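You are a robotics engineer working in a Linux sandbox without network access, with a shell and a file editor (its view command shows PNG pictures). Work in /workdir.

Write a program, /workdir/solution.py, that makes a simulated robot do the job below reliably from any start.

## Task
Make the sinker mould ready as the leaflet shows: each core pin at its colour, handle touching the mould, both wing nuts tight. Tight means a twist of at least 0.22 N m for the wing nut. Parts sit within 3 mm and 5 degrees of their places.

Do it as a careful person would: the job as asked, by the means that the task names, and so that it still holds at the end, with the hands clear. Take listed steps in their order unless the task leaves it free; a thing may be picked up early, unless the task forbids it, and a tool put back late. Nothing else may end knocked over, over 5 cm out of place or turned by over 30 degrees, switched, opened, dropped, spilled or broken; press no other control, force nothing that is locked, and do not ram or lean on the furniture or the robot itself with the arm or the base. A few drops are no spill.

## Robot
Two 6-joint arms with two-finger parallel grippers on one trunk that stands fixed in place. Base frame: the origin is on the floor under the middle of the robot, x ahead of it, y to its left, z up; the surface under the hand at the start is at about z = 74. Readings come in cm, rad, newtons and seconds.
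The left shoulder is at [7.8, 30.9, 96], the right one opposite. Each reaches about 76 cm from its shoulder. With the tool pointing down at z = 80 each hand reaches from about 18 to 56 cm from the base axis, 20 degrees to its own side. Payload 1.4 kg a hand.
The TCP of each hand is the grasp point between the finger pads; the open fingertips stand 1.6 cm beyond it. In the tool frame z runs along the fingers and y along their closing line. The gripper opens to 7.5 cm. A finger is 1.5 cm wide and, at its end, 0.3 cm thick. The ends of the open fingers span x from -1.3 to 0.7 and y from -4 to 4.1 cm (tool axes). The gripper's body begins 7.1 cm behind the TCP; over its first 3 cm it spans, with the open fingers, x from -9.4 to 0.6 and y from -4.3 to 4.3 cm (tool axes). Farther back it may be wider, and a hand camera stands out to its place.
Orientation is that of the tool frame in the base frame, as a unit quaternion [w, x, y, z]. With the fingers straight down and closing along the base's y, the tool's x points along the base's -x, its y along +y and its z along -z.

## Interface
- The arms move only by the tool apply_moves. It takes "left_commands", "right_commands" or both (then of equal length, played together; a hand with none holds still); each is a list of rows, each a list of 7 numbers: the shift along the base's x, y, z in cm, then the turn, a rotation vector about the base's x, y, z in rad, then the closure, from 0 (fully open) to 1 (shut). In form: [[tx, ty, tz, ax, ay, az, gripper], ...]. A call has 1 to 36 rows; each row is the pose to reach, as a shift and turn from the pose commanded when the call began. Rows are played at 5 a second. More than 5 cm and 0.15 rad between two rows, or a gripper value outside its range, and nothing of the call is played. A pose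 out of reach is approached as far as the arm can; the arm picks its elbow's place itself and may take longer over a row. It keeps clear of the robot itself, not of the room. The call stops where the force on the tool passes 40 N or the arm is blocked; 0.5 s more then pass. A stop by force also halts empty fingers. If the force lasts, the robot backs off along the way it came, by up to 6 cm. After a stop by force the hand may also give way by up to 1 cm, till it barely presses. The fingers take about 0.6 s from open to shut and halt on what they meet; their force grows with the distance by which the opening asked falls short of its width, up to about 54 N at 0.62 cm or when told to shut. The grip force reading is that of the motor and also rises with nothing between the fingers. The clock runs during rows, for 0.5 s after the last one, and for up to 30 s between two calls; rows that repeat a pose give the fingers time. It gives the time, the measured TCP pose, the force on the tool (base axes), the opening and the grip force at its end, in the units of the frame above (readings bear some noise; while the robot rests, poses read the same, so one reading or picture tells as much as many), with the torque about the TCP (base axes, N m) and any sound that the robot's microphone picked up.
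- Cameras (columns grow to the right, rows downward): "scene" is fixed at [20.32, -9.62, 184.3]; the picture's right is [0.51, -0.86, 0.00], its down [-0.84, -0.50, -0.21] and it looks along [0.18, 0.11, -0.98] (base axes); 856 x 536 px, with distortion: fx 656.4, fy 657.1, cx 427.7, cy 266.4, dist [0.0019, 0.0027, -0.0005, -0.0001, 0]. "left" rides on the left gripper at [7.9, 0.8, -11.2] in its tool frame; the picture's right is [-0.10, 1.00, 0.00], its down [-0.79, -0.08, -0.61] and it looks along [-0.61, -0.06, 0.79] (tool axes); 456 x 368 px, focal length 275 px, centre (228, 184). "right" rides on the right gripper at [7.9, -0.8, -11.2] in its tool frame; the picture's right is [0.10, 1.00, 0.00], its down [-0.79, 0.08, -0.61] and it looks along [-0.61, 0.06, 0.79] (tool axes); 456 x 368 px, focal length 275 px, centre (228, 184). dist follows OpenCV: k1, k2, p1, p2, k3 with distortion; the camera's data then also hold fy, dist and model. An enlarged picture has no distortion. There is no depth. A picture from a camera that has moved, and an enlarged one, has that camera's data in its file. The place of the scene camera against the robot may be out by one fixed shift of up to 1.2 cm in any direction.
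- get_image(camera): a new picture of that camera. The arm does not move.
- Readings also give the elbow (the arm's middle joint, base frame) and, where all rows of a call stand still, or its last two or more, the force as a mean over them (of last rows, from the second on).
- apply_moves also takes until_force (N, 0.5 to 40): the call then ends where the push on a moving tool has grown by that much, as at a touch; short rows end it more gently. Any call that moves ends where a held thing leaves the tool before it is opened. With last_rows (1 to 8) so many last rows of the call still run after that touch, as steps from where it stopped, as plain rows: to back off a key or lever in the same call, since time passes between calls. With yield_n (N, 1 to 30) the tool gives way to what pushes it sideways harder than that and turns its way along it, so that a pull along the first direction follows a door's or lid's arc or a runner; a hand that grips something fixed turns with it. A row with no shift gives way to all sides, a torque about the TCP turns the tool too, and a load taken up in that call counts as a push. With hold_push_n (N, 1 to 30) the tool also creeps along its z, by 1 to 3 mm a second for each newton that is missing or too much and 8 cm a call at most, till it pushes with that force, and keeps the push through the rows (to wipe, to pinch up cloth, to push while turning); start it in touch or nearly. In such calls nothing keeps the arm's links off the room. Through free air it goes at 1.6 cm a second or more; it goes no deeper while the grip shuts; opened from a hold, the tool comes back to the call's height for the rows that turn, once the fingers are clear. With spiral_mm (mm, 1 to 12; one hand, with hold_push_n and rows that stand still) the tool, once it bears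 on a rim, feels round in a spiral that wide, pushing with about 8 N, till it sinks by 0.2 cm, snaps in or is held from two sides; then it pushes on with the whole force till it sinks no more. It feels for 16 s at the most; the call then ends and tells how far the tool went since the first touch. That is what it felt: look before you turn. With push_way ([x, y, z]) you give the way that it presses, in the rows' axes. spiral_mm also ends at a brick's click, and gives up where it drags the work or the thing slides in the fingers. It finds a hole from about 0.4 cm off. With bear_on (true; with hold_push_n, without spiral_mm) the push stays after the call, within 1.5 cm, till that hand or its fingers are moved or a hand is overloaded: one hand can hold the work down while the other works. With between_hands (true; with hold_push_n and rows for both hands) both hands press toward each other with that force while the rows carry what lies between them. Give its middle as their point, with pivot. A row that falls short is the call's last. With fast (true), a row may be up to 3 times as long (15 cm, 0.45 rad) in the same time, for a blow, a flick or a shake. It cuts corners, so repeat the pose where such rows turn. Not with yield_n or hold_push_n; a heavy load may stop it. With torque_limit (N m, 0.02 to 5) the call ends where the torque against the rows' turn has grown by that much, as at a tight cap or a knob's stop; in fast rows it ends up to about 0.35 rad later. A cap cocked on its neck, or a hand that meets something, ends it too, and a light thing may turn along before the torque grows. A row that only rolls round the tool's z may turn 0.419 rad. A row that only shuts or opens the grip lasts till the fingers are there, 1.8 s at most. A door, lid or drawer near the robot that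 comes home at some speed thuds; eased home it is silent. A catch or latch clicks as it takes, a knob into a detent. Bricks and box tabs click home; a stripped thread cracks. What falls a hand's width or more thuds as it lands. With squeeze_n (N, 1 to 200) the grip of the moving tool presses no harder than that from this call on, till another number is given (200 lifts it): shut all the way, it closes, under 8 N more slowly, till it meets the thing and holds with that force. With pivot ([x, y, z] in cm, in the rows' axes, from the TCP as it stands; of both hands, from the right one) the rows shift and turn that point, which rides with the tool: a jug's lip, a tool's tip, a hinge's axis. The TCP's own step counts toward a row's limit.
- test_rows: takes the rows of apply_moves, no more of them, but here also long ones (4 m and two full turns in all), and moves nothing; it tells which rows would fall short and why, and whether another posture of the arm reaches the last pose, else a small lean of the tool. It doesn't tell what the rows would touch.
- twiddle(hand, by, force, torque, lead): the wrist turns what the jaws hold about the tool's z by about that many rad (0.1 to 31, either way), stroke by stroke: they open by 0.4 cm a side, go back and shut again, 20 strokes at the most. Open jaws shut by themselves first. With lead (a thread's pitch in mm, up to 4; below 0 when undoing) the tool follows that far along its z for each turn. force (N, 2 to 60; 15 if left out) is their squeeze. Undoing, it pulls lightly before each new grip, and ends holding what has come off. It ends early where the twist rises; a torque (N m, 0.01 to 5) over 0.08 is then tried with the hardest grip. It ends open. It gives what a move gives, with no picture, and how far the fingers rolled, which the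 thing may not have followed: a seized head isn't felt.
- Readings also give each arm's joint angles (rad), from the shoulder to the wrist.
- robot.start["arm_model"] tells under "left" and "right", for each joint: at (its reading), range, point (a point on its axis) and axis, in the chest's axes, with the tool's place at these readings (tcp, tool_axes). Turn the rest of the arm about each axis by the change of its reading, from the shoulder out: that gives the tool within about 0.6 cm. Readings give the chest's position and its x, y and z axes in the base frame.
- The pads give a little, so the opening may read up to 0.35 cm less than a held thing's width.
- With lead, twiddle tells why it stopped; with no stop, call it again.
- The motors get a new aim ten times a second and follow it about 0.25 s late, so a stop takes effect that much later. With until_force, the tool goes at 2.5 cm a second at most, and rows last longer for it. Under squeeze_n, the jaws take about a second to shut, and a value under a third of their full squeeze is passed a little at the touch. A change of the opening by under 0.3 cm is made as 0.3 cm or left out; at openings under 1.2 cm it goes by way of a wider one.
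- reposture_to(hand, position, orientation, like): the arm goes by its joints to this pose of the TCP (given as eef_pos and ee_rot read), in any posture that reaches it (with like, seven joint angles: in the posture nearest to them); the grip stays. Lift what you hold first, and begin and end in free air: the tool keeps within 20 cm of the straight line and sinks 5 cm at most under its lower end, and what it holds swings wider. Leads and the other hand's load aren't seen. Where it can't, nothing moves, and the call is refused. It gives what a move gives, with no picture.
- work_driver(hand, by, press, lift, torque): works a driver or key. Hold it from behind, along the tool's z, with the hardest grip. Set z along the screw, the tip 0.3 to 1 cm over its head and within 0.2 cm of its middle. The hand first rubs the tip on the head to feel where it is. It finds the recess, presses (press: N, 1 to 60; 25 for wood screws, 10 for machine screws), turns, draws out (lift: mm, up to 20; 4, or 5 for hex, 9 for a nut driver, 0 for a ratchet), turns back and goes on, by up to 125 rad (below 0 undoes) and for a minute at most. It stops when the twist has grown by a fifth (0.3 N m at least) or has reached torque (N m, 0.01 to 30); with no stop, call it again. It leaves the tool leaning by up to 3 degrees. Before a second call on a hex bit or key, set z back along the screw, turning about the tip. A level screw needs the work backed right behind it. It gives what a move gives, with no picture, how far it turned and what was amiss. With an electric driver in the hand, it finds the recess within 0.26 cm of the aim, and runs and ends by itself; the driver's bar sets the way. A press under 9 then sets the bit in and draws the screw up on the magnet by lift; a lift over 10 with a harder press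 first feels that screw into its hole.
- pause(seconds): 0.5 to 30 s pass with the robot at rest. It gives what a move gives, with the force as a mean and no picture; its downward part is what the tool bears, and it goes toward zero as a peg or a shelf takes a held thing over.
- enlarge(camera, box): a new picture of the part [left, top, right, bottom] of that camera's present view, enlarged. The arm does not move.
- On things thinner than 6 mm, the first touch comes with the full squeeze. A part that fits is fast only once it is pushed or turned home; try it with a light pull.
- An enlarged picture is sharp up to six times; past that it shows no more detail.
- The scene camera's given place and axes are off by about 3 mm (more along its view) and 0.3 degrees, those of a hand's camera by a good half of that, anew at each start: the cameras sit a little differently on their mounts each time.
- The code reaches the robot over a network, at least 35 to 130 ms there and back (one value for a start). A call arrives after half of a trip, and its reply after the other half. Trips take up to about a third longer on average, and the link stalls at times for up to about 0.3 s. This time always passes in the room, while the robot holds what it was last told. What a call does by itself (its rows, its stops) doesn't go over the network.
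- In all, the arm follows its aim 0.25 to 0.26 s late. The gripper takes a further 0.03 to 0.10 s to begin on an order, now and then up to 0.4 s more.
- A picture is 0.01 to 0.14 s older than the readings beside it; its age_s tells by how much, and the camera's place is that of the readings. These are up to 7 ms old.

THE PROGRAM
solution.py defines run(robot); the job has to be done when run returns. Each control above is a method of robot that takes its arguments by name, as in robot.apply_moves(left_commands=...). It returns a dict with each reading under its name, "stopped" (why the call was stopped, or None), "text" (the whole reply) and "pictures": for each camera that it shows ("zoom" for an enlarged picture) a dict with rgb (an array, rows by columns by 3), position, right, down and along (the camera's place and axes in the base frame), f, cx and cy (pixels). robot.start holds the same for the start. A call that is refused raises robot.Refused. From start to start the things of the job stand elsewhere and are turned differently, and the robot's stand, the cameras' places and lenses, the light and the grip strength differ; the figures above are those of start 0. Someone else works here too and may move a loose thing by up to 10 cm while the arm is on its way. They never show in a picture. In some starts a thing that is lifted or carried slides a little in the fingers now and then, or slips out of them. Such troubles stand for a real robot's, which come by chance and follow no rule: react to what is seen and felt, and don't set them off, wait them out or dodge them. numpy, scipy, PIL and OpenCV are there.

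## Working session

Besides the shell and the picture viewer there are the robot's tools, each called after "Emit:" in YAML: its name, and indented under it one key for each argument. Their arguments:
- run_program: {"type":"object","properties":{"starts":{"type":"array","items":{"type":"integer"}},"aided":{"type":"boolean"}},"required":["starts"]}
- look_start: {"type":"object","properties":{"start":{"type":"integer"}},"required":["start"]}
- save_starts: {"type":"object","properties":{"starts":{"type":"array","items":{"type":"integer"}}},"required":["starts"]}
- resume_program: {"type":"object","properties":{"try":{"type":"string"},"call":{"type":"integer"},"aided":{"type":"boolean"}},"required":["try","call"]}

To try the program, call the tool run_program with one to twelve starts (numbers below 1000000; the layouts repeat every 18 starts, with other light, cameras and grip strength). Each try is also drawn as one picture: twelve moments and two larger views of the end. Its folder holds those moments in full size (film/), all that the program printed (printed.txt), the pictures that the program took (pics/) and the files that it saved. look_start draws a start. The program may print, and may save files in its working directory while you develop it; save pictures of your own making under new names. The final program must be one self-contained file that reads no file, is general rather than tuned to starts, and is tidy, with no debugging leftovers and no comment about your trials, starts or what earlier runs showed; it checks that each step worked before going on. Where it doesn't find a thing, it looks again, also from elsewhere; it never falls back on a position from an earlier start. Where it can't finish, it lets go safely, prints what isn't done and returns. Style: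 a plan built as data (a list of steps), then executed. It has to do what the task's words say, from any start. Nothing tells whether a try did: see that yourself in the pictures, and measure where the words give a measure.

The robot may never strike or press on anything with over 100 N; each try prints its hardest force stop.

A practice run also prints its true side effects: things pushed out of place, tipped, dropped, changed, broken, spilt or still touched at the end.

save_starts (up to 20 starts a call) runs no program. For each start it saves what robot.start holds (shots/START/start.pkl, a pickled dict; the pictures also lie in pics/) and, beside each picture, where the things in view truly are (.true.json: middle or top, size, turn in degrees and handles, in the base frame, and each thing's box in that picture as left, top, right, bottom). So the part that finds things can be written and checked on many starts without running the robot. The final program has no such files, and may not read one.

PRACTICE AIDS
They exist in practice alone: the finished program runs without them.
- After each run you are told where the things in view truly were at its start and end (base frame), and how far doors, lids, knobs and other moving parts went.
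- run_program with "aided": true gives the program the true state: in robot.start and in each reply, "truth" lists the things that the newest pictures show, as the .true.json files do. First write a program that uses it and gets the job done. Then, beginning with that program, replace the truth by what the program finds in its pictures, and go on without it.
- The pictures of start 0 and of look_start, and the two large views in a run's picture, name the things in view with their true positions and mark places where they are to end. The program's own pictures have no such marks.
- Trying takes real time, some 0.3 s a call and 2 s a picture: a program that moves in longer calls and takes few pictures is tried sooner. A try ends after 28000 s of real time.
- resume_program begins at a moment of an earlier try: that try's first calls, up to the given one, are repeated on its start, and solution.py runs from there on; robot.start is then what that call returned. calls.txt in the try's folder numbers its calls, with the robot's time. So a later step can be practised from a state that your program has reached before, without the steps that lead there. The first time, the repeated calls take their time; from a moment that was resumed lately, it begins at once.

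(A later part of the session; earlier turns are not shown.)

```bash
cd /workdir/dev; cat p70_parts.py
```

```text
# ---------------------------------------------------------------- loose parts and how to hold them

FLIP = frame(R=rot(EX * math.pi))
SPINS = [frame(R=rot(EZ * a)) for a in np.radians(np.arange(0, 360, 15))]
HUB, TIPS = 1.66, 4.12
PAINTS = {'red': vec(1, -1.5, 0.5, 0, 0), 'yellow': BRASS, 'blue': vec(-1, 0, 1, 0, 0)}

# A pinch: the point between the pads and the closing direction in the part's frame, the width there,
# the depths to which the fingertips may pass that point, and a cost.
Pinch = namedtuple('Pinch', 'point closing width depths cost')
# A kind of part. alike are the turns that leave it the same. rests are its poses on a level surface, the one in
# which it is fitted first; it finds its way to them from as far off as sway (degrees). leans are other poses.
# It is fitted with one of its pinches; the makeshifts only serve to bring it to the table.
Kind = namedtuple('Kind', 'name shape look mass alike rests sway pinches makeshifts leans', defaults=[[], []])


def all_round(point, width, depths):
    return [Pinch(vec(*point), S[:3, 1], width, depths, 0) for S in SPINS]


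def resting(shape, tilt, roll=0.0):
    """The shape's pose on a level surface at z = 0, tipped about its x axis and rolled about its z (degrees)."""
    R = rot(EX * rad(tilt)) @ rot(EZ * rad(roll))
    return frame((0, 0, -(shape.points @ R[2]).min()), R)


def top_pinches():
    pinches = []
    for slant in np.radians([0, 8, -8, 14, -14, 19, -19, 24, -24, 29, -29, 34, -34]):
        c, s = math.cos(slant), abs(math.sin(slant))
        depth = abs(2.8 * s - 0.7 * c) + 0.5 if slant else 0.55
        cost = 0.6 + 3 * abs(abs(slant) - rad(14)) if slant else 0
        pinches += across((0, 0, 0.7), rot(EX * slant)[:, 1], 5.6 * c + 1.4 * s, (depth,), cost)
    return pinches


def across(point, closing, width, depths, cost):
    """A pinch, with the hand either way round."""
    return [Pinch(vec(*point), way * closing, width, depths, cost) for way in (-1, 1)]


def nut_kind():
    hub = [pinch for a in (0, 12, -12, 24, -24) for pinch in across((0, 0, 0.65), rot(EZ * rad(a))[:, 1], HUB, (0.55,), abs(a) / 60)]
    tips = [pinch for a in (0, 8, -8) for pinch in across((0, 0, 1.27), rot(EZ * rad(a))[:, 0], TIPS, (0.9, 0.65, 0.42), 1 + abs(a) / 10)]
    wings = [pinch for x in (-1.75, 1.75) for pinch in across((x, 0, 1.4), EY, 0.32, (0.6,), 3)]
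    rests = [resting(NUT, *turns) for turns in ((0, 0), (90, 0), (90, 20), (90, -20), (128, 0))]
    leans = [resting(NUT, tilt, roll) for tilt in (22, 45, 68, 110, 150, 180) for roll in range(0, 180, 30)]
    return Kind('nut', NUT, BRASS, 0.02, SPINS[::12], rests, 28, hub, tips + wings + across((0, 0, 0.54), EZ, 1.08, (0.5,), 3), leans)


SPOOL = SPINS + [FLIP @ spin for spin in SPINS]
KINDS = {
    'dowel': Kind('dowel', DOWEL, BRASS, 0.02, SPOOL, [resting(DOWEL, 0), resting(DOWEL, 90)], 8,
                  all_round((0, 0, 0.85), 1.0, (0.7, 0.42)) + all_round((0, 0, -0.85), 1.0, (0.7, 0.42)), across((0, 0, 0), EZ, 2.8, (0.42,), 3)),
    'washer': Kind('washer', WASHER, ANY, 0.01, SPOOL, [resting(WASHER, 0)], 20, all_round((0, 0, 0), 2.2, (0.6, 0.42, 0.2))),
    'nut': nut_kind(),
    'top': Kind('top', TOP, GREY, 0.54, SPINS[:1], [resting(TOP, 0)], 0, top_pinches()),
    **{colour + ' pin': Kind('pin', shape, PAINTS[colour], 0.01, SPINS, [resting(shape, 93)], 4, all_round((0, 0, -1.35), 1.44, (0.65, 0.45)))
       for colour, shape in PINS.items()}}

# The spans of close-ups. That of the washer is wide enough for the two edges of its chamfer to merge.
CLOSE_UPS = {name: 10 if name == 'washer' else 2 * kind.shape.radius + 2.5 for name, kind in KINDS.items()}
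STOCK = {name: 1 if name == 'top' else 2 for name in KINDS}


class Part:
    """A loose thing. Its pose is kept against a fixture's, so that it follows corrections of that."""

    def __init__(self, name, anchor, T, spread):
        self.name, self.kind, self.shape, self.home = name, KINDS[name], KINDS[name].shape, False
        self.put(anchor, T, spread)

    def put(self, anchor, T, spread):
        self.anchor, self.local, self.spread = anchor, inv(anchor.T) @ T, spread

    @property
    def T(self):
        return self.anchor.T @ self.local

    def middle(self):
        return apply(self.T, self.shape.solids[0].middle)


Sighting = namedtuple('Sighting', 'T spread quality count')


def sight(view, others, shape, T, spread, reach=0.0):
    """Fits a part in a view, looking for it up to reach cm to the side."""
    start = None
    if reach:
        pixels = reach * view.f / norm(T[:3, 3] - view.camera[:3, 3])
        start = slide(view, shape, T, pixels, others, max(1.0, pixels / 16))[0]
    fitted = fit([view], shape, T, spread, others, (10, 6, 4, 3, 3), start, 0.4 if shape.radius < 10 else 0.05)
    return Sighting(fitted.T, np.linalg.inv(np.linalg.inv(spread) + fitted.information), fitted.quality, fitted.count)


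def righting(kind, rest, T):
    """The least turn that tips a part from its pose T into a pose of rest."""
    ups = np.array([T[:3, :3] @ alike[:3, :3] @ rest[2, :3] for alike in kind.alike])
    return rotvec(turn_between(ups[ups[:, 2].argmax()], EZ))


def standing(shape, R, spot):
    """The shape, turned so, with its lowest point at the height of a spot and its middle over it."""
    return frame(spot - np.r_[R[:2, :3] @ shape.solids[0].middle, (shape.points @ R[2, :3]).min()], R)


def at_rest(kind, rest, T, spot):
    """The pose in which a part comes to rest at a spot from its pose T."""
    return standing(kind.shape, rot(righting(kind, rest, T)) @ T[:3, :3], spot)


def likely_poses(kind, at):
    """Poses in which a part may lie with its middle over a point of a level surface."""
    return [standing(kind.shape, spin @ rest, at) for rest in kind.rests + kind.leans
            for spin in SPINS[:1 if abs(rest[2, 2]) > 0.99 and kind.alike is SPOOL else None]]


def tool_for(point, closing, lean, depth):
    """The tool frame that holds a point between the pads, leaning about the closing direction.

    The lowest corner of the fingertips passes the point by depth."""
    down = unit(closing * closing[2] - EZ)
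    z = rot(-closing * lean) @ down
    s, c = abs(math.sin(lean)), math.cos(lean)
    x = max(0.0, FINGER_FRONT - depth / (s + c)) * min(1.0, abs(lean) / rad(20))
    in_tool = vec(math.copysign(x, lean), 0, FINGER[0, 0] - (depth - (FINGER_FRONT - x) * s) / c)
    R = np.array([np.cross(closing, z), closing, z]).T
    return frame(point - R @ in_tool, R)


def way_out(T):
    """The steepest way up that leads along the fingers' faces."""
    return unit(EZ - T[:3, 1] * T[2, 1])


def shifted(T, by):
    return frame(T[:3, 3] + by, T)


def strain(arm, T):
    """How awkward a tool frame is for the arm; infinite where it can't take it."""
    q = inverse(arm.hand, T)[0]
    if q[2] < rad(-62):
        return math.inf
    q = q - arm.error()
    if (q < LOWEST + 0.05).any() or (q > HIGHEST - 0.02).any() or q[2] < rad(-55):
        return math.inf
    return (max(0, -25 - deg(q[2])) / 17) ** 2 + (tilt_of(T @ FLIP) / rad(35)) ** 2 + (q[5] / rad(110)) ** 4 + (q[4] / rad(50)) ** 2


def clearance(T, width, things, floor=TABLE):
    """The least distance of the hand from the table and from (shape, frame) pairs."""
    skin = gripper_skin(round(width, 1))
    P = apply(T, skin[:, :3])
    least = P[:, 2] - floor
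    low = P[:, 2] < TABLE + 9
    for shape, at in things:
        if norm(at[:3, 3] - T[:3, 3]) < shape.radius + 16:
            least[low] = np.minimum(least[low], shape.distances(at, P[low]))
    return float((least - skin[:, 3]).min())


def crowding(T, width, things, spare):
    """The cost of the hand's nearness to things, and the opening to use: the widest that has as much room."""
    options = []
    for extra in spare:
        opening = min(width + extra, JAWS)
        room = clearance(T, opening, things)
        options.append((math.inf if room < -0.04 else 3 * max(0.0, 0.4 - room) + 0.4 * (spare[0] - extra), opening))
        if room > 0.4:
            break
    return min(options)


Move = namedtuple('Move', 'cost arm pick width opening goal release')
HOVER = 3.5


def placings(arm, held, goals, width, things):
    """The best of the (frame, cost) goals for a part held so (its frame in the tool's): cost, goal, opening to let go."""
    ranked = []
    for i, (goal, cost) in enumerate(goals):
        T = goal @ inv(held)
        cost += strain(arm, T) + max(0.0, deg(tilt_of(T @ FLIP)) - 38) / 3 if T[2, 2] < -0.55 else math.inf
        if cost < math.inf and strain(arm, shifted(T, 0.6 * HOVER * EZ)) < math.inf:
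            ranked.append((cost, i, T))
    best = (math.inf, None, None)
    for cost, i, T in sorted(ranked, key=lambda r: r[:2]):
        if cost >= best[0]:
            break
        crowd, opening = crowding(T, width, things, (1.4, 0.8))
        middle = goals[i][0][:3, 3]
        sightline = middle + np.outer(np.arange(2, 6, 0.4), unit(apply(T, arm.eye()[:3, 3]) - middle))
        crowd += 2 * max(0.0, 0.6 - min(shape.distances(at, sightline).min() for shape, at in things))
        if cost + crowd < best[0]:
            best = (cost + crowd, goals[i][0], opening)
    return best


def best_move(arms, kind, pose, goals, things, bound=math.inf, firm=False):
    """The cheapest way for one of the arms to take a part from its pose to a goal.

    goals gives the (frame, cost) pairs for a way of holding the part."""
    picks = []
    for pinch in kind.pinches + kind.makeshifts * (not firm):
        closing = pose[:3, :3] @ pinch.closing
        if abs(closing[2]) > 0.65:
            continue
        for lean in np.radians([-42, -35, -25, -12, 0, 8, 16, 24, 30, 36, 42, 46]):
            for rank, depth in enumerate(pinch.depths):
                T = tool_for(apply(pose, pinch.point), closing, lean, depth)
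                for arm in arms:
                    cost = strain(arm, T) + pinch.cost + 0.5 * rank
                    if cost < bound and T[2, 2] < -0.6:
                        picks.append((cost, len(picks), arm, T, pinch))
    best, known = None, {}
    for cost, _, arm, T, pinch in sorted(picks, key=lambda p: p[:2]):
        if cost >= bound:
            break
        held = inv(T) @ pose
        key = (arm.hand, pinch.width, *np.round(held[:3, :3] if kind.name == 'top' else held[:3, 2], 2).ravel(), *np.round(held[:3, 3], 1))
        if key not in known:
            known[key] = placings(arm, held, goals(held), pinch.width, things), held
        cost += known[key][0][0]
        if cost >= bound or strain(arm, shifted(T, HOVER * way_out(T))) == math.inf:
            continue
        if clearance(T, pinch.width + 0.2, [(kind.shape, pose)], 0) < -0.02:
            continue
        crowd, opening = crowding(T, pinch.width, things, (2.4, 1.7, 1.1))
        if cost + crowd < bound:
            (_, goal, release), like = known[key]
            bound = cost + crowd
            best = Move(bound, arm, T, pinch.width, opening, goal @ inv(like) @ held, release)
    return best


def set_downs(kind, rest, spot, seat, held):
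    """The (frame, cost) goals from which a part that is held so comes to a rest at a spot, the liker its seat the better."""
    tip, goals = righting(kind, rest, DOWN @ held[:3, :3]), []
    for sway in {min(norm(tip), rad(kind.sway) * share) for share in (0, 0.5, 1)}:
        R = rot(tip - unit(tip) * sway) @ DOWN @ held[:3, :3]
        for spin in SPINS:
            pose = standing(kind.shape, spin[:3, :3] @ R, spot)
            axis = 0 if kind.name == 'top' else 2
            askew = 1 - pose[:3, axis] @ seat[:3, axis] if kind.name in ('top', 'pin') else 0
            goals.append((pose, 4 * askew + 1.2 * (sway / rad(kind.sway + 1)) ** 2))
    return goals


Route = namedtuple('Route', 'cost move stop')
STOP = 4.0


def best_route(arms, kind, pose, seats, spots, things, stops, bound=math.inf):
    """The cheapest way to one of the (frame, cost) seats with up to so many stops on the table: its cost and first move,
    and the pose in which the part lies after that if it is a stop."""
    move = best_move(arms, kind, pose, lambda held: seats, things, bound, firm=True)
    best = move and Route(move.cost, move, None)
    for spot in spots if 0 < stops <= len(kind.rests) else []:
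        bound, rest = best.cost if best else bound, kind.rests[stops - 1]
        move = best_move(arms, kind, pose, functools.partial(set_downs, kind, rest, spot, seats[0][0]), things, bound - STOP - 1)
        if move:
            stop = at_rest(kind, rest, move.goal, spot)
            onward = best_route(arms, kind, stop, seats, spots, things, stops - 1, bound - STOP - move.cost)
            best = Route(move.cost + STOP + onward.cost, move, stop) if onward else best
    return best
```

```bash
cd /workdir/dev; cat p80_work.py
```

```text
# ---------------------------------------------------------------- looking at the bench

SURVEY = ((44, 20, 99, -15, 15), (44, 40, 99, 10, 15), (36, 42, 98, 15, 3), (37, 16, 98, -25, 3))
LOOK_AGAIN = ((50, 30, 97, 0, 22), (44, 8, 95, -35, 20), (38, 50, 97, 35, 10), (28, 28, 95, 0, 0), (28, 8, 93, -45, 0))
PARK = (27, 48, 97, 30, 5)
TRAVEL = 87.0
LEAFLET = Shape([box((-24, 24), (19, 60), (-BLOCK, 30))])  # Against the place where the mould stood at first.


class OutOfSight(Trouble):
    """No camera can be brought to look at a place."""


class Bench:
    """The arms, and what is known of the things before them."""

    def __init__(self, robot):
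        self.robot, self.belief = robot, Belief()
        self.arms = {hand: Arm(robot, self.belief, hand) for hand in SIDE}
        self.mould = Fixture(self.belief, 'mould', MOULD, TABLE + BLOCK)
        self.pin_board = Fixture(self.belief, 'pin board', PIN_BOARD, TABLE)
        self.clamp_board = Fixture(self.belief, 'clamp board', CLAMP_BOARD, TABLE)
        self.fixtures = (self.mould, self.pin_board, self.clamp_board)
        self.parts, self.active, self.holding, self.held = [], None, None, None
        self.last_seen, self.origin = vec(45, 0, TABLE), flat(60, 0, self.mould.z, -math.pi / 2)

    def things(self, but=None):
        """(shape, frame) of all that is known, bar one thing and what is in the hand."""
        known = [f for f in self.fixtures if f.found] + [p for p in self.parts if p is not self.holding]
        return [(thing.shape, thing.T) for thing in known if thing is not but]

    def obstacles(self, but=None):
        return self.things(but) + [(LEAFLET, self.origin)]

    def in_view(self, arm, but=None):
        """All that may hide a thing from the arm's camera."""
        carried_along = [(self.holding.shape, arm.tool() @ self.held)] if self.holding not in (None, but) else []
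        return [arm.gripper()] + carried_along + self.things(but)

    def first_solid(self, points, but=None):
        """The first of the points that lies in the table or in one of the large things."""
        inside = [shape.distances(T, points) <= 0 for shape, T in self.things(but) if shape.radius > 10]
        return points[np.any(inside + [points[:, 2] <= TABLE], axis=0).argmax()]

    def floor_under(self, point, but=None):
        """The height of the surface under a point."""
        column = np.outer(np.arange(TABLE + 4.625, TABLE - 0.1, -0.05), EZ) + point * (1, 1, 0)
        return float(np.median([self.first_solid(column + 0.6 * S[:3, 0], but)[2] for S in SPINS[::5]])) + 0.025

    def nearest_fixture(self, point):
        return min((f for f in self.fixtures if f.found), key=lambda f: norm(f.T[:3, 3] - point))

    # Getting about.

    def raised(self, arm, T):
        """T at travelling height, drawn in toward the shoulder as far as it has to be. A heavy thing is kept low and near."""
        heavy, inward = arm.payload > HEAVY, (shoulder(arm.hand) - T[:3, 3]) * (1, 1, 0)
        T = shifted(T, max(0.0, TRAVEL - 2 * heavy - T[2, 3]) * EZ)
        for d in np.array([0, 0.7, 1.5, 2.5, 4]) + heavy * np.clip(norm(inward) - 48, 0, 5):
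            if strain(arm, shifted(T, d * unit(inward))) < math.inf:
                return shifted(T, d * unit(inward))
        return T

    def park(self, arm):
        arm.swing_to(self.raised(arm, arm.tool()), posed(arm.hand, *PARK))
        if self.active is arm:
            self.active = None

    def travel(self, arm, T):
        """Brings the arm to T over everything, once the other arm is out of the way."""
        if self.active not in (None, arm):
            self.park(self.active)
        self.active = arm
        start = arm.tool()
        way = gap(T, start)
        near = norm(way[:2]) < 1.5 and norm(way[3:]) < 0.2
        via = [self.raised(arm, end) for end in (start, T) if end[2, 3] < TRAVEL - (3 if arm.payload > HEAVY else 0.5) and not near]
        arm.swing_to(*via, T)

    def vantage(self, arm, point, distance, bearing=0.0):
        """A tool frame from which the camera has a clear view of a point, turned by about bearing degrees."""
        to = point - shoulder(arm.hand)
        options = []
        for turn, lean, far in itertools.product((0, 20, -20), (0, 10, 20, 30, 40), (0, 3, 7, 12)):
            R = rot(EZ * (math.atan2(to[1], to[0]) + rad(bearing + turn))) @ rot(-EY * rad(lean)) @ DOWN
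            T = frame(point - R @ (arm.eye()[:3, 3] + (distance + far) * vec(-0.35, 0, 0.94)), R)
            if T[2, 3] > TABLE + 9.5:
                options.append((strain(arm, T) + far / 4 + abs(turn) / 20, len(options), T))
        for cost, _, T in sorted(options, key=lambda option: option[:2]):
            if cost < math.inf and clearance(T, arm.width, self.obstacles()) > 1:
                return cost, T
        return math.inf, None

    def go_and_see(self, point, distance, bearing=0.0, arm=None):
        """Takes a picture of a point with the arm that does it best, and returns that arm."""
        options = [(*self.vantage(a, point, distance, bearing), a) for a in ([arm] if arm else self.arms.values())]
        cost, T, arm = min(options, key=lambda option: option[0] + (option[2] is not self.active))
        if cost == math.inf:
            raise OutOfSight('no view of %s' % np.round(point))
        self.travel(arm, T)
        self.look(arm)
        return arm

    # Fixtures.

    def look(self, arm, close=None):
        """Takes a picture, and corrects the belief by the fixtures in it. Tells which of them it saw.

        close is a point and a size for an enlarged picture as well."""
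        views = [arm.picture()] + ([arm.zoom(*close)] if close else [])
        arm.views, seen = views, []
        for fixture in sorted(self.fixtures, key=lambda f: norm(f.T[:3, 3] - arm.tool()[:3, 3])):
            if fixture.found and (not seen or arm.tool()[2, 3] > TRAVEL):
                fitted = fixture.measure(arm, views, self.in_view(arm, fixture))
                if fitted:
                    fixture.accept(arm, fitted)
                    seen.append(fixture)
        return seen

    def overview(self, arm):
        """The arm's last picture, with a mask of what the hand hides."""
        view = arm.wide.moved(arm.camera())
        return view, cv2.dilate(silhouette(view, *arm.gripper()), np.ones((7, 7)))

    def survey(self, arm, poses):
        """Overviews from above."""
        pictures = []
        for pose in poses:
            self.travel(arm, posed(arm.hand, *pose))
            self.look(arm)
            arm.check_mount(arm.wide)
            pictures.append(self.overview(arm))
        return pictures

    def sweeps(self, near):
        """Sets of overviews, taken as they are asked for: first round a point, then of the whole bench."""
        with contextlib.suppress(OutOfSight):
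            yield [self.overview(self.go_and_see(near, 32, bearing)) for bearing in (30, -30)]
        for poses in (SURVEY, LOOK_AGAIN):
            for arm in sorted(self.arms.values(), key=lambda a: -SIDE[a.hand] * near[1]):
                yield self.survey(arm, poses)

    def locate(self, fixture, arm, pictures):
        """Finds a fixture in the pictures and makes sure of it from nearer by."""
        taken = [f.T for f in self.fixtures if f.found and f is not fixture]

        def free(x, y):
            return functools.reduce(np.logical_and, [np.hypot(x - T[0, 3], y - T[1, 3]) > 18 for T in taken], x > 32)

        guesses = [sketch_search(view, hidden, SKETCHES[fixture.name], fixture.z, free) for view, hidden in pictures]
        for _, guess in sorted(guesses, key=lambda g: -g[0])[:3]:
            fixture.found = False
            T = self.vantage(arm, guess[:3, 3], 36)[1]
            if T is None:
                continue
            self.travel(arm, T)
            view = arm.picture()
            guess = sketch_search(*self.overview(arm), SKETCHES[fixture.name], fixture.z, free)[1]
            fits = []
            for turn in (0, 4, -4, 8, -8):
                fixture.forget(guess @ flat(0, 0, 0, rad(turn)))
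                fits.append(fixture.measure(arm, [view], self.in_view(arm, fixture)))
            fitted = max(filter(None, fits), key=lambda f: f.quality * math.sqrt(f.count), default=None)
            if fitted and fitted.count > 90:
                fixture.forget(fitted.T)
                fixture.accept(arm, fitted)
                return True
        return False

    def find(self, arm, *fixtures):
        """Searches for fixtures with this arm, and with the other and from other sides if need be."""
        for poses in (SURVEY, LOOK_AGAIN):
            for seeker in sorted(self.arms.values(), key=lambda a: a is not arm):
                pictures = self.survey(seeker, poses)
                for fixture in fixtures:
                    if not fixture.found and self.locate(fixture, seeker, pictures):
                        self.calibrate(seeker, fixture)
                if all(fixture.found for fixture in fixtures):
                    return
        raise Trouble('the %s could not be found' % next(f.name for f in fixtures if not f.found))

    def calibrate(self, arm, fixture):
        """Looks at a fixture from several sides."""
        for x, distance, bearing in ((0, 30, 40), (6, 19, 0), (0, 26, -40), (-6, 19, 10)):
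            with contextlib.suppress(OutOfSight):
                self.go_and_see(apply(fixture.T, (x, 0, 0)), distance, bearing, arm)

    def check_fixtures(self, fixtures):
        """Searches anew for those of the fixtures that do not show where they were."""
        for fixture in fixtures:
            looks = (self.go_and_see(fixture.T[:3, 3], 32, bearing) for bearing in (0, 30, -30))
            if not fixture.found or not any(fixture.measure(arm, arm.views, self.in_view(arm, fixture)) for arm in looks):
                fixture.found = False
                self.find(self.active, fixture)

    # Loose parts.

    def add_part(self, name, T, spread):
        self.parts.append(Part(name, self.nearest_fixture(T[:3, 3]), T, spread))
        return self.parts[-1]

    def settled(self, part, seen):
        """The sighting, put right by the surface that the part rests on if it lies in a pose of rest."""
        T, floor = seen.T, self.floor_under(apply(seen.T, part.shape.solids[0].middle), part)
        for rest in part.kind.rests:
            tip = righting(part.kind, rest, T)
            miss = vec(floor + rest[2, 3] - T[2, 3], tip[0], tip[1])
            S = seen.spread[2:5, 2:5] + np.diag([0.12, rad(2), rad(2)]) ** 2
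            if miss @ np.linalg.solve(S, miss) < 12:
                gain = seen.spread[:, 2:5] @ np.linalg.inv(S)
                return seen._replace(T=nudge(T, gain @ miss), spread=seen.spread - gain @ seen.spread[2:5])
        return seen

    def close_up(self, arm, part):
        view = arm.zoom(part.middle(), CLOSE_UPS[part.name]) if part.shape.radius < 10 else arm.wide.moved(arm.camera())
        return view, self.in_view(arm, part)

    def observe(self, arm, part, reach=0.7):
        """Corrects a part's pose from where the arm last looked. Tells whether the part is there."""
        view, others = self.close_up(arm, part)
        spread = part.spread + part.anchor.doubt(arm, part.middle())
        seen = sight(view, others, part.shape, part.T, spread, reach)
        if seen.quality < 0.75:
            wider = sight(view, others, part.shape, part.T, spread + spread_of(0.4, 2), reach + 0.7)
            seen = wider if wider.quality > seen.quality + 0.12 else seen
        if seen.quality < 0.55 or seen.count < 20:
            return False
        part.put(part.anchor, *self.settled(part, seen)[:2])
        return True

    def leads(self, pictures, name, near):
        """Points of surfaces over which a part of this name may show, bar known things; the most promising first."""
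        found, look = [], KINDS[name].look
        for view, hidden in pictures:
            alike = [(part.shape, part.T) for part in self.parts if part.kind.look is look]
            for shape, T in alike + [(LEAFLET, self.origin)] * (name == 'top'):
                hidden = hidden | cv2.dilate(silhouette(view, shape, T), np.ones((9, 9)))
            if name == 'top':
                sketched = sketch_search(view, hidden | silhouette(view, MOULD, self.mould.T), SKETCHES['top'], TABLE, lambda x, y: x > 20, 90)
                guesses = [sketched] + [(0.8, T) for T in stripes(view, hidden, TABLE + 1)]
                marks = [(score, view.project(T[:3, 3] + TOP_THICK * EZ)) for score, T in guesses]
            else:
                marks = rings(view, hidden) if name == 'washer' else spots(view, hidden, look)
            for strength, pixel in marks:
                ray = view.on_level(pixel, TABLE + 0.8) - view.camera[:3, 3]
                point = self.first_solid(view.camera[:3, 3] - 0.8 * EZ + np.outer(np.linspace(0.5, 1.01, 120), ray))
                x, y, _ = apply(inv(self.mould.T), point)
                printed = LEAFLET.distances(self.origin, point[None] + EZ)[0] < 0
                label = name not in ('top', 'washer') and abs(x) < 10 and abs(y + 6.8) < 2.2
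                if not printed and not label and 20 < point[0] < 82 and abs(point[1]) < 72:
                    found.append((strength / (1 + norm((point - near)[:2]) / 30), point))
        points = [part.middle() for part in self.parts if part.kind.look is look]
        known = len(points)
        for _, point in sorted(found, key=lambda f: -f[0]):
            if all(norm((point - other)[:2]) > (2 if i < known else 3) for i, other in enumerate(points)):
                points.append(point)
        return points[known:]

    def guesses(self, arm, point, names):
        """A view round a point of a surface, and the likeliest (name, pose) of a part that lies there."""
        if names == ['top']:
            view, hidden = self.overview(arm)
            T = sketch_search(view, hidden, SKETCHES['top'], point[2], lambda x, y: np.hypot(x - point[0], y - point[1]) < 10, 90)[1]
            poses = [T @ flat(x, 0, 0, turn) for x in (0, 3, -3) for turn in (0, math.pi)]
            tips = [frame((0, -2.8, 0.9), rot(EX * rad(angle))) @ frame((0, 2.8, -0.9)) for angle in (0, 22, -22)]
            poses += [T @ tip for z in (0.5, 3, 5.5) for T in stripes(view, hidden, TABLE + z) for tip in tips if norm((T[:3, 3] - point)[:2]) < 13]
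            return view, [('top', T) for T in poses]
        view = arm.zoom(point + 0.8 * EZ, max(CLOSE_UPS[name] for name in names) + 2)
        ranked = [(score, name, T) for name in names
                  for score, T in match(view, KINDS[name].shape, KINDS[name].look, likely_poses(KINDS[name], point), 2.2)]
        return view, [(name, T) for _, name, T in sorted(ranked, key=lambda r: -r[0])[:10]]

    def recognise(self, point, names):
        """Looks at a place from two sides, and gives the part of one of these names that lies there, or None."""
        arm, views, guesses, large = None, [], [], names == ['top']
        for bearing in (28, -28):
            if guesses and not large:
                point = apply(guesses[0][1], KINDS[guesses[0][0]].shape.solids[0].middle)
            point = vec(*point[:2], self.floor_under(point))
            arm = self.go_and_see(point, 34 if large else 18, bearing, arm)
            view, likely = self.guesses(arm, point, names)
            guesses += [(name, T, len(views)) for name, T in likely]
            views.append((view, self.in_view(arm)))
        best, found = 0.0, None
        for name, T, first in guesses:
            shape, seen, fits = KINDS[name].shape, Sighting(T, spread_of((1.0, 1.0, 1.0 if large else 0.5), 15), 0, 0), []
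            for turn, reach in enumerate((1.3 if large else 0.2, 1.3, 1.0, 1.0)):
                seen = sight(*views[(first + turn) % 2], shape, seen.T, seen.spread + spread_of(0.15, 0.5), reach)
                fits.append(seen)
            score, count = fits[2].quality * fits[3].quality, fits[2].count + fits[3].count
            likely = (score > 0.5 and count > 400 if large else score > 0.3) and apply(seen.T, shape.points)[:, 2].min() > TABLE - 1
            if likely and score * math.sqrt(count) > best:
                best, found = score * math.sqrt(count), (name, seen)
        if found is None:
            return None
        part = self.add_part(found[0], found[1].T, found[1].spread)
        part.put(part.anchor, *self.settled(part, found[1])[:2])
        return part

    def loose(self, name):
        return [part for part in self.parts if part.name == name and not part.home]

    def missing(self, name):
        return STOCK[name] - sum(part.name == name for part in self.parts)

    def hunt(self, name, near, count):
        """Searches the bench, beginning near a point, for so many more parts of this name."""
        look, left = KINDS[name].look, self.missing(name) - count
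        for pictures in self.sweeps(near) if count else ():
            for point in self.leads(pictures, name, near)[:4]:
                if all(norm((point - p.middle())[:2]) > 2 for p in self.parts if p.kind.look is look):
                    with contextlib.suppress(OutOfSight):
                        self.recognise(point, [other for other in KINDS if KINDS[other].look is look and self.missing(other)])
                if self.missing(name) <= left:
                    return

    def refind(self, part):
        """Forgets a part's pose, and looks for it afresh: where it was, then all round."""
        self.parts.remove(part)
        self.last_seen = part.middle()
        with contextlib.suppress(OutOfSight):
            if self.recognise(self.last_seen, [part.name]):
                return
        self.hunt(part.name, self.last_seen, 1)

    def expect(self, arm, name, T, spread):
        """The part, if it shows where it is kept."""
        part = self.add_part(name, T, spread)
        if not self.observe(arm, part):
            self.parts.remove(part)

    def stock_pins(self):
        board = self.pin_board
        for slots in (SLOTS[:3], SLOTS[3:]):
            arm = self.go_and_see(board.T[:3, :3] @ vec(slots[1][0, 3], -2, 2) + board.T[:3, 3], 24, arm=self.arms['left'])
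            for slot in slots:
                handle = apply(board.T @ slot, np.outer(np.linspace(-2.5, -0.6, 9), EZ))
                colour = paint_at(arm.wide.moved(arm.camera()), handle)
                if colour:
                    self.expect(arm, colour + ' pin', board.T @ slot, spread_of((0.1, 0.3, 0.1), 2, board.T))
        arm = self.go_and_see(apply(board.T, (0, 6, 2)), 22, arm=self.arms['left'])
        for at in HOLDERS:
            self.expect(arm, 'dowel', board.T @ frame(at + 1.4 * EZ), spread_of((0.08, 0.08, 0.03), 2))

    def stock_clamps(self):
        board = self.clamp_board
        arm = self.go_and_see(apply(board.T, (-3, 1, 2)), 30, arm=self.arms['right'])
        self.expect(arm, 'top', board.T @ TOP_REST, spread_of((0.4, 0.4, 0.1), (0.5, 0.5, 2)))
        for at in WASHER_PEGS:
            self.expect(arm, 'washer', board.T @ frame(at), spread_of(0.1, 1))

    def read_labels(self):
        """The colour of each groove's label."""
        for bearing in (0, 25, -25):
            arm = self.go_and_see(apply(self.mould.T, (0, -5, -2)), 26, bearing)
            face = np.array([(x, y, 0) for x in np.linspace(-1.1, 1.1, 9) for y in (-0.55, -0.3, 0, 0.3)])
            colours = [paint_at(arm.wide.moved(arm.camera()), apply(self.mould.T, label_place(i) + face)) for i in range(6)]
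            if all(colours):
                return colours
        raise Trouble('the labels could not be read')

    def take_stock(self):
        """Finds the fixtures and the parts, and gives the labels' colours."""
        left, right = self.arms['left'], self.arms['right']
        self.parts = []
        for arm in (left, right):
            arm.resync()
            self.park(arm)
        self.find(right, self.mould, self.clamp_board)
        colours = self.read_labels()
        self.stock_clamps()
        self.find(left, self.pin_board)
        self.calibrate(left, self.mould)
        self.origin = self.mould.T
        self.stock_pins()
        for name, kind in KINDS.items():
            self.hunt(name, (self.pin_board if kind.name in ('dowel', 'pin') else self.clamp_board).T[:3, 3], self.missing(name))
        return colours
```

```bash
cd /workdir/dev; cat p90_hands.py p92_nuts.py
```

```text
# ---------------------------------------------------------------- picking up and putting down

SLIP = spread_of((0.3, 0.03, 0.3), (1.5, 9, 3))


class Hands(Bench):
    """Moves parts about."""

    def __init__(self, robot):
        super().__init__(robot)
        self.span, self.wobble = 0.0, None

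    def free_spots(self, part):
        """Up to three places on the table with room for the part and the fingers: in the middle and to each side."""
        grid = np.array([(x, y, TABLE) for x in range(28, 44, 2) for y in range(-36, 37, 3)], float)
        room = min(part.shape.radius + 3.5, 9)
        for shape, T in self.obstacles(part):
            grid = grid[shape.distances(T, grid + 0.5 * EZ, room) >= room]
        return [min(grid, key=lambda spot: norm(spot[:2] - (32, y))) for y in (0, 18, -18) if len(grid)]

    def plan_route(self, name, seats):
        """The loose part of this name that is easiest to bring to one of the seats, and its route."""
        arms, best = list(self.arms.values()), (None, None)
        for stops in (0, 1, 2):
            for part in self.loose(name) if best[1] is None or (stops == 1 and best[1].cost > STOP + 2) else []:
                bound = best[1].cost if best[1] else math.inf
                route = best_route(arms, part.kind, part.T, seats, self.free_spots(part), self.obstacles(part), stops, bound)
                best = (part, route) if route else best
        if best[1] is None:
            raise Trouble('neither arm can bring the %s to its place' % name)
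        return best

    def fetch(self, name, seats):
        """Takes up a part of this name so that it can be brought to one of the seats, and gives that move.

        On the way the part may be put on the table, to be stood up or left to the other arm."""
        for _ in range(4):
            if not self.loose(name):
                self.hunt(name, self.last_seen, 1)
            if not self.loose(name):
                raise Trouble('a %s could not be found' % name)
            part, route = self.plan_route(name, seats)
            self.pick(part, route.move)
            if route.stop is None:
                return route.move
            self.set_down(route.move.arm, route.move.goal, route.move.release, route.stop)
        raise Trouble('the %s does not lie as it should' % name)

    def grasp(self, part, move):
        """Shuts the fingers on the part as the move says."""
        arm, held = move.arm, inv(move.pick) @ part.T
        out = way_out(move.pick)
        clear = (apply(part.T, part.shape.points) @ out).max() - (apply(move.pick, arm.gripper()[0].points) @ out).min() + 0.4
        arm.closure = 1 - move.opening / JAWS
        self.travel(arm, shifted(move.pick, max(HOVER, clear + 1) * out))
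        for height in (clear, 0.25, 0):
            self.look(arm)
            if not self.observe(arm, part, 0.9 if height == clear else 0.3):
                self.refind(part)
                raise Trouble('the %s is not where it was' % part.name)
            target = part.T @ inv(held)
            if clearance(target, move.opening, self.obstacles(part)) < -0.25:
                raise Trouble('there is no room for the fingers at the %s' % part.name)
            if height:
                arm.line_to(shifted(target, height * out), 0.8)
            if height != 0.25:
                arm.settle(shifted(target, height * out), (0, 0, 1), 0.1, 0.3 if height else 0.1, 2.5)
        arm.grip(0)
        if not -0.45 < arm.width - move.width < 0.25:
            width = arm.width
            self.let_go(arm, move.opening)
            part.spread = part.spread + spread_of(0.3, 10)
            raise Trouble('the fingers closed to %.1f cm on the %s' % (width, part.name))
        self.holding, self.held, self.span = part, self.gripped(inv(arm.tool()) @ part.T, held), move.width
        self.wobble = spread_of((0.08, 0.03, 0.08), (1, 3, 2))

    def pick(self, part, move):
        arm = move.arm
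        self.grasp(part, move)
        arm.payload = part.kind.mass
        arm.line_to(shifted(arm.tool(), HOVER * EZ), 0.7, free=False)
        self.look(arm)
        self.check_hold(arm)

    @staticmethod
    def gripped(before, planned):
        """Where the closing fingers bring a part: it keeps its place along their faces."""
        miss = gap(before, planned)
        return nudge(planned, miss * (1, 0, 1, 0, 1, 0))

    def check_hold(self, arm):
        """Measures how the part sits in the hand."""
        part, tool = self.holding, arm.tool()
        part.put(part.anchor, tool @ self.held, part.spread)
        if arm.width < 0.4 * self.span:
            raise Trouble('the %s has left the fingers' % part.name)
        view, others = self.close_up(arm, part)[0].moved(arm.eye()), [(shape, inv(tool) @ T) for shape, T in self.in_view(arm, part)]
        firm = sight(view, others, part.shape, self.held, self.wobble + spread_of(0.01, 0.2))
        slid = sight(view, others, part.shape, self.held, self.wobble + SLIP, 0.8)
        seen = slid if slid.quality > firm.quality + 0.08 else firm
        if seen.quality < 0.25:
            raise Trouble('the %s has shifted in the fingers' % part.name)
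        sightline = unit(apply(self.held, part.shape.solids[0].middle) - arm.eye()[:3, 3])
        if seen is firm and part.shape.radius < 3:  # The size of a small part tells its distance worse than the grasp did.
            seen = seen._replace(T=shifted(seen.T, sightline * (sightline @ gap(self.held, seen.T)[:3])))
        self.held, self.wobble = seen.T, seen.spread

    def let_go(self, arm, opening):
        """Opens the fingers and draws them off."""
        if self.holding:
            T = arm.tool() @ self.held
            self.holding.put(self.nearest_fixture(T[:3, 3]), T, spread_of(0.25, 6))
        self.holding, arm.payload = None, 0.0
        arm.aim_here()
        arm.grip(opening)
        arm.line_to(shifted(arm.tool(), HOVER * way_out(arm.tool())), 0.8, free=False)
        arm.resync()

    def set_down(self, arm, goal, opening, stop):
        """Puts the part on the table at a goal frame, and sees whether it comes to lie at the stop."""
        part = self.holding
        self.travel(arm, shifted(goal @ inv(self.held), 2 * EZ))
        self.look(arm)
        self.check_hold(arm)
        target = shifted(goal @ inv(self.held), 0.2 * EZ)
        arm.line_to(shifted(target, 0.2 * EZ), 0.5)
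        arm.settle(target, self.held[:3, 3], 0.4, 0.15, 2)
        arm.feel(1.5)
        stop = shifted(stop, ((arm.tool() @ self.held)[:3, 3] - goal[:3, 3]) * (1, 1, 0))
        self.let_go(arm, opening + 0.8)
        part.put(part.anchor, stop, spread_of((0.5, 0.5, 0.1), (3, 3, 12)))
        self.look(arm)
        if not self.observe(arm, part, 1.2):
            self.refind(part)

    def put_aside(self, arm):
        """Gets rid of the part in the hand, on a free piece of the table."""
        part, kind = self.holding, self.holding.kind
        for rest in kind.rests:
            for spot in sorted(self.free_spots(part), key=lambda spot: norm(spot - shoulder(arm.hand))):
                goals = set_downs(kind, rest, spot, arm.tool() @ self.held, self.held)
                _, goal, opening = placings(arm, self.held, goals, self.span, self.obstacles())
                if goal is not None:
                    return self.set_down(arm, goal, opening, at_rest(kind, rest, goal, spot))
        goal = standing(part.shape, DOWN @ self.held[:3, :3], self.free_spots(part)[0])
        self.set_down(arm, goal, self.span + 1.4, goal)

    def comes_up(self, arm):
        """Lifts the part in the hand. If it is caught on something, the hand goes back. Tells whether it came."""
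        start, placed = arm.tool(), self.placed(arm)[:3, 3]
        if any(norm((placed - stud)[:2]) < 0.4 for stud in STUDS.values()) and placed[2] < STUD_TOP - 0.2:
            return False
        arm.line_to(shifted(start, HOVER * EZ), 0.5, free=False)
        if arm.tool()[2, 3] > start[2, 3] + HOVER - 1.5:
            return True
        arm.line_to(start, 0.5, free=False)
        return False

    def free_hand(self, arm, patience):
        """Empties the hand: on the table while there is patience and the part comes along, else where it is."""
        if self.holding and arm.width > 0.4 * self.span and patience and self.comes_up(arm):
            arm.resync()
            self.put_aside(arm)
        else:
            self.let_go(arm, max(arm.width + 1.4 * (arm.closure == 1), (1 - arm.closure) * JAWS))

    def recover(self):
        """Brings the hand clear and empty after trouble, and finds the part that it held."""
        part = self.holding
        for patience in (2, 1, 0) if self.active else ():
            with contextlib.suppress(Trouble):
                self.free_hand(self.active, patience)
                break
        if part in self.parts:
            with contextlib.suppress(Trouble):
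                self.refind(part)

    # Work at the mould. Frames and points are in the mould's frame here.

    def placed(self, arm):
        """The held part's frame."""
        return inv(self.mould.T) @ arm.tool() @ self.held

    def watch(self, arm, point):
        """Measures the mould round one of its points, and the part in the hand. Tells whether the mould showed."""
        seen = self.look(arm, (apply(self.mould.T, point), 9))
        self.check_hold(arm)
        return self.mould in seen

    def align(self, arm, goal, point, height, across, turn):
        """Brings the part so high over its goal that lowering the shoulder will land it there.

        point is the point at which that counts most; across (cm) and turn (degrees) are the tolerances."""
        pulses = blind = 0
        for _ in range(5):
            blind = 0 if self.watch(arm, point) else blind + 1
            if blind > 2:
                raise Trouble('the mould is not where it was')
            tip = apply(self.held @ inv(goal), point)
            way = arm.descent(tip)
            target = shifted(self.mould.T @ goal @ inv(self.held), way * height / way[2])
            miss = gap(target, arm.tool())
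            if norm(miss[:3]) > 1.1 or miss[2] > 0.5 * height or pulses == 8:
                arm.line_to(shifted(target, 0.4 * EZ), 0.6, free=miss[2] < 0)
            pulses = arm.settle(target, tip, across, 0.16, turn, way)
            if norm(miss[:3]) < 0.4 and not pulses:
                return

    def touched(self, arm, point, sunk):
        """The part has come down on a surface that it seems to be so far under: it must be nearer to the camera."""
        sightline = unit(apply(inv(arm.tool()) @ self.mould.T, point) - arm.eye()[:3, 3])
        rise = -(arm.tool()[:3, :3] @ sightline)[2]
        self.held = shifted(self.held, sightline * float(np.clip(-sunk * rise / (rise ** 2 + 0.01), -0.5, 0.5)))

    def lower(self, arm, top, bottom):
        """Lets the part come down to a height at which it may touch, and wiggles it on toward a lower one."""
        for force in (2, 3, 4):
            arm.feel(force)
            if self.placed(arm)[2, 3] < top + 0.15:
                break
        start = self.placed(arm)
        for _ in range(4):
            before = self.placed(arm)
            if before[2, 3] < bottom or norm(gap(before, start)[:2]) > 0.35:
                return
            arm.feel(2, 2.5)
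            if before[2, 3] - self.placed(arm)[2, 3] < 0.1:
                return

    def engage(self, arm, entry, point, depth, approach):
        """Lowers the part from its entry pose into a hole or over a stud, by depth or more."""
        for attempt in range(10):
            aside = 0.07 * (attempt > 2) * vec(math.cos(2.4 * attempt), math.sin(2.4 * attempt), 0)
            self.align(arm, shifted(entry, aside), point + aside, *approach)
            with contextlib.suppress(Stopped):
                self.lower(arm, entry[2, 3], entry[2, 3] - depth)
            self.watch(arm, point)
            miss = apply(self.placed(arm) @ inv(entry), point) - point
            sunk = entry[2, 3] - self.placed(arm)[2, 3]
            if sunk > depth - 0.15 and norm(miss[:2]) < 0.45:
                return
            if norm(miss[:2]) < 0.45:
                self.touched(arm, point, sunk)
            else:
                arm.line_to(shifted(arm.tool(), (max(sunk, 0) + 0.8) * EZ), 0.6, free=False)
        raise Trouble('the %s would not go on' % self.holding.name)

    def sink(self, arm, goal):
        """Lowers a part that is on its studs, till it is at its goal or goes no farther."""
        for _ in range(8):
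            left = self.placed(arm)[2, 3] - goal[2, 3]
            if left < 0.15:
                return
            arm.line_to(self.mould.T @ shifted(goal, max(0.0, left - 0.7) * EZ) @ inv(self.held), 0.2, free=False)
            if self.placed(arm)[2, 3] - goal[2, 3] > left - 0.15:
                arm.feel(3, 2)
                if self.placed(arm)[2, 3] - goal[2, 3] > left - 0.15:
                    return

    def press(self, point, force):
        """Presses down on a point of the top with the shut fingertips; at the front also rearward, off the pins' handles."""
        at = apply(self.mould.T, point)
        options = [(arm, tool_for(at, spin[:3, 1], rad(lean), 0)) for arm in self.arms.values() for spin in SPINS for lean in range(0, 47, 9)]
        cost, arm, T = min(((strain(arm, T) + (arm is not self.active) + abs(inverse(arm.hand, T)[0][5]), arm, T) for arm, T in options
                            if clearance(shifted(T, 0.6 * EZ), 0, self.obstacles()) > 0.3), key=lambda option: option[0])
        if cost == math.inf:
            raise Trouble('neither arm can press there')
        arm.closure = 1.0
        self.travel(arm, shifted(T, 2.5 * EZ))
        self.look(arm)
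        arm.line_to(shifted(T, apply(self.mould.T, point) - at + 0.5 * EZ), 0.5)
        arm.feel(force / 3)
        arm.push(self.mould.T[:3, :3] @ vec(0, max(0.0, -3.5 * point[1]), -force))
        arm.aim_here()
        arm.line_to(shifted(arm.tool(), HOVER * EZ), 0.8, free=False)
        arm.resync()
        return arm
# ---------------------------------------------------------------- screwing the wing nuts

NOTCH, PITCH = rad(6), 0.125
TWIST = 0.45


def nut_grip(at, heading, lean, tips):
    """The tool frame that holds an upright nut by its hub or across the tips of its wings."""
    return tool_for(at + (1.27 if tips else 0.7) * EZ, rot(EZ * heading)[:, 1], lean, 0.6 if tips else 0.42)


Stroke = namedtuple('Stroke', 'notches quarters lean')


class Wrench:
    """The strokes that an arm can make round a stud. A stroke begins with the hand so many quarter turns from the wings."""

    def __init__(self, arm, at, things):
        self.arm, self.sweeps = arm, {}
        for lean in np.radians([0, 8, 15, 22, 28, 34, 40, 46]):
            grips = [nut_grip(at, k * NOTCH, lean, False) for k in range(60)]
            free = [strain(arm, T) < 3 + 4 * lean and clearance(T, 2.0, things) > 0.05 for T in grips]
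            self.sweeps[lean] = [next(n for n in range(61) if n == 60 or not free[k - n]) - 1 for k in range(60)]

    def best(self, wings, enough=30):
        """The stroke from a heading of the wings that goes far enough, with an easy lean and by the hub if it can."""
        k = round(wings / NOTCH)
        strokes = [Stroke(sweeps[(k + 15 * quarters) % 60], quarters, lean) for lean, sweeps in self.sweeps.items() for quarters in range(4)]
        return max(strokes, key=lambda s: min(s.notches, enough) - 4 * abs(s.lean - rad(15)) - 2 * (s.quarters % 2))

    def worth(self):
        """The least number of notches to a stroke."""
        return min(self.best(k * NOTCH).notches for k in range(30))


class Fitter(Hands):
    """Screws nuts down."""

    def read_nut(self, arm, nut):
        """Measures the height and the heading of a nut on its stud. Tells whether it is there."""
        view, others = self.close_up(arm, nut)
        spread = spread_of((0.02, 0.02, 0.12), (0.7, 0.7, 8)) + self.mould.doubt(arm, nut.middle())
        seen = sight(view, others, NUT, nut.T, spread, 0.3)
        if seen.quality < 0.8:
            tries = [sight(view, others, NUT, nut.T @ spin, spread + spread_of((0, 0, 0.25), 0), 0.4) for spin in SPINS[:12]]
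            seen = max(tries, key=lambda s: s.quality * s.count)
        if seen.quality < 0.55:
            return False
        nut.put(self.mould, flat(*nut.T[:2, 3], (seen.T[2, 3] + nut.T[2, 3]) / 2, yaw_of(seen.T)), seen.spread)
        return True

    def take_hold(self, wrench, nut, enough):
        """Grips the nut, and gives the angle through which it can be turned from there."""
        arm, lift = wrench.arm, 0.0
        for _ in range(6):
            wings = yaw_of(nut.T)
            stroke = wrench.best(wings, enough)
            tips = stroke.quarters % 2
            width, heading = TIPS if tips else HUB, wings + stroke.quarters * math.pi / 2
            arm.closure = 1 - (width + 2.7) / JAWS
            self.travel(arm, shifted(nut_grip(nut.T[:3, 3], heading, stroke.lean, tips), 2.2 * EZ))
            self.look(arm, (nut.middle(), 9))
            if not self.read_nut(arm, nut):
                raise Trouble('the nut is not on its stud')
            if abs(wrap(yaw_of(nut.T) - wings, math.pi)) > rad(6 if tips else 22):
                continue
            target = nut_grip(nut.T[:3, 3] + lift * EZ, heading, stroke.lean, tips)
            arm.line_to(shifted(target, 0.1 * EZ), 0.6)
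            arm.settle(target, (0, 0, 1), 0.16, 0.14, 3)
            arm.grip(0)
            if -0.4 < arm.width - width < 0.2:
                return stroke.notches * NOTCH
            lift += 0.15 if arm.width > width else -0.15
            self.let_go(arm, width + 2.7)
        raise Trouble('the nut could not be gripped')

    def turn_nut(self, arm, nut, angle, pace):
        """Turns the gripped nut on by an angle. Tells whether the twist rose to its limit before that."""
        start, axis, n = arm.tool(), frame(nut.T[:3, 3]), int(angle / pace) + 1
        turns = [flat(0, 0, -PITCH * a / (2 * math.pi), -a) for a in np.linspace(0, angle, n + 1)[1:]]
        try:
            arm.follow([arm.joints_for(axis @ turn @ inv(axis) @ start) for turn in turns], free=False, torque_limit=TWIST)
            limited = False
        except Stopped as stop:
            if 'torque' not in str(stop):
                raise
            limited = True
        done = max(0.0, angle + wrap(yaw_of(start @ inv(arm.tool())) - angle) - limited * rad(25))
        nut.put(self.mould, nut.T @ flat(0, 0, -PITCH * done / (2 * math.pi), -done), nut.spread)
        return limited

    def screw_down(self, nut, seat):
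        """Turns a nut that is on its stud, stroke by stroke, till it is on its seat and twice stands up to the full twist."""
        wrench = max((Wrench(arm, seat[:3, 3], self.obstacles(nut)) for arm in self.arms.values()), key=Wrench.worth)
        if wrench.worth() < 4:
            raise Trouble('neither arm can reach round the nut')
        arm, limited, total = wrench.arm, 0, 0.0
        while total < 2 * math.pi * 1.5 / PITCH:
            angle = self.take_hold(wrench, nut, 12 if limited else 30)
            height, wings = nut.T[2, 3] - seat[2, 3], yaw_of(nut.T)
            limited = limited + 1 if self.turn_nut(arm, nut, angle, 0.12 if height > 0.1 else 0.07) else 0
            self.let_go(arm, arm.width + 2.8)
            total += max(angle, 1.0)
            if limited > 1:
                self.look(arm, (nut.middle(), 9))
                if self.read_nut(arm, nut) and abs(wrap(wings - yaw_of(nut.T), math.pi)) < rad(12):
                    if height > 0.25:
                        raise Trouble('the nut is stuck above its seat')
                    return
        raise Trouble('the nut does not get tight')
```

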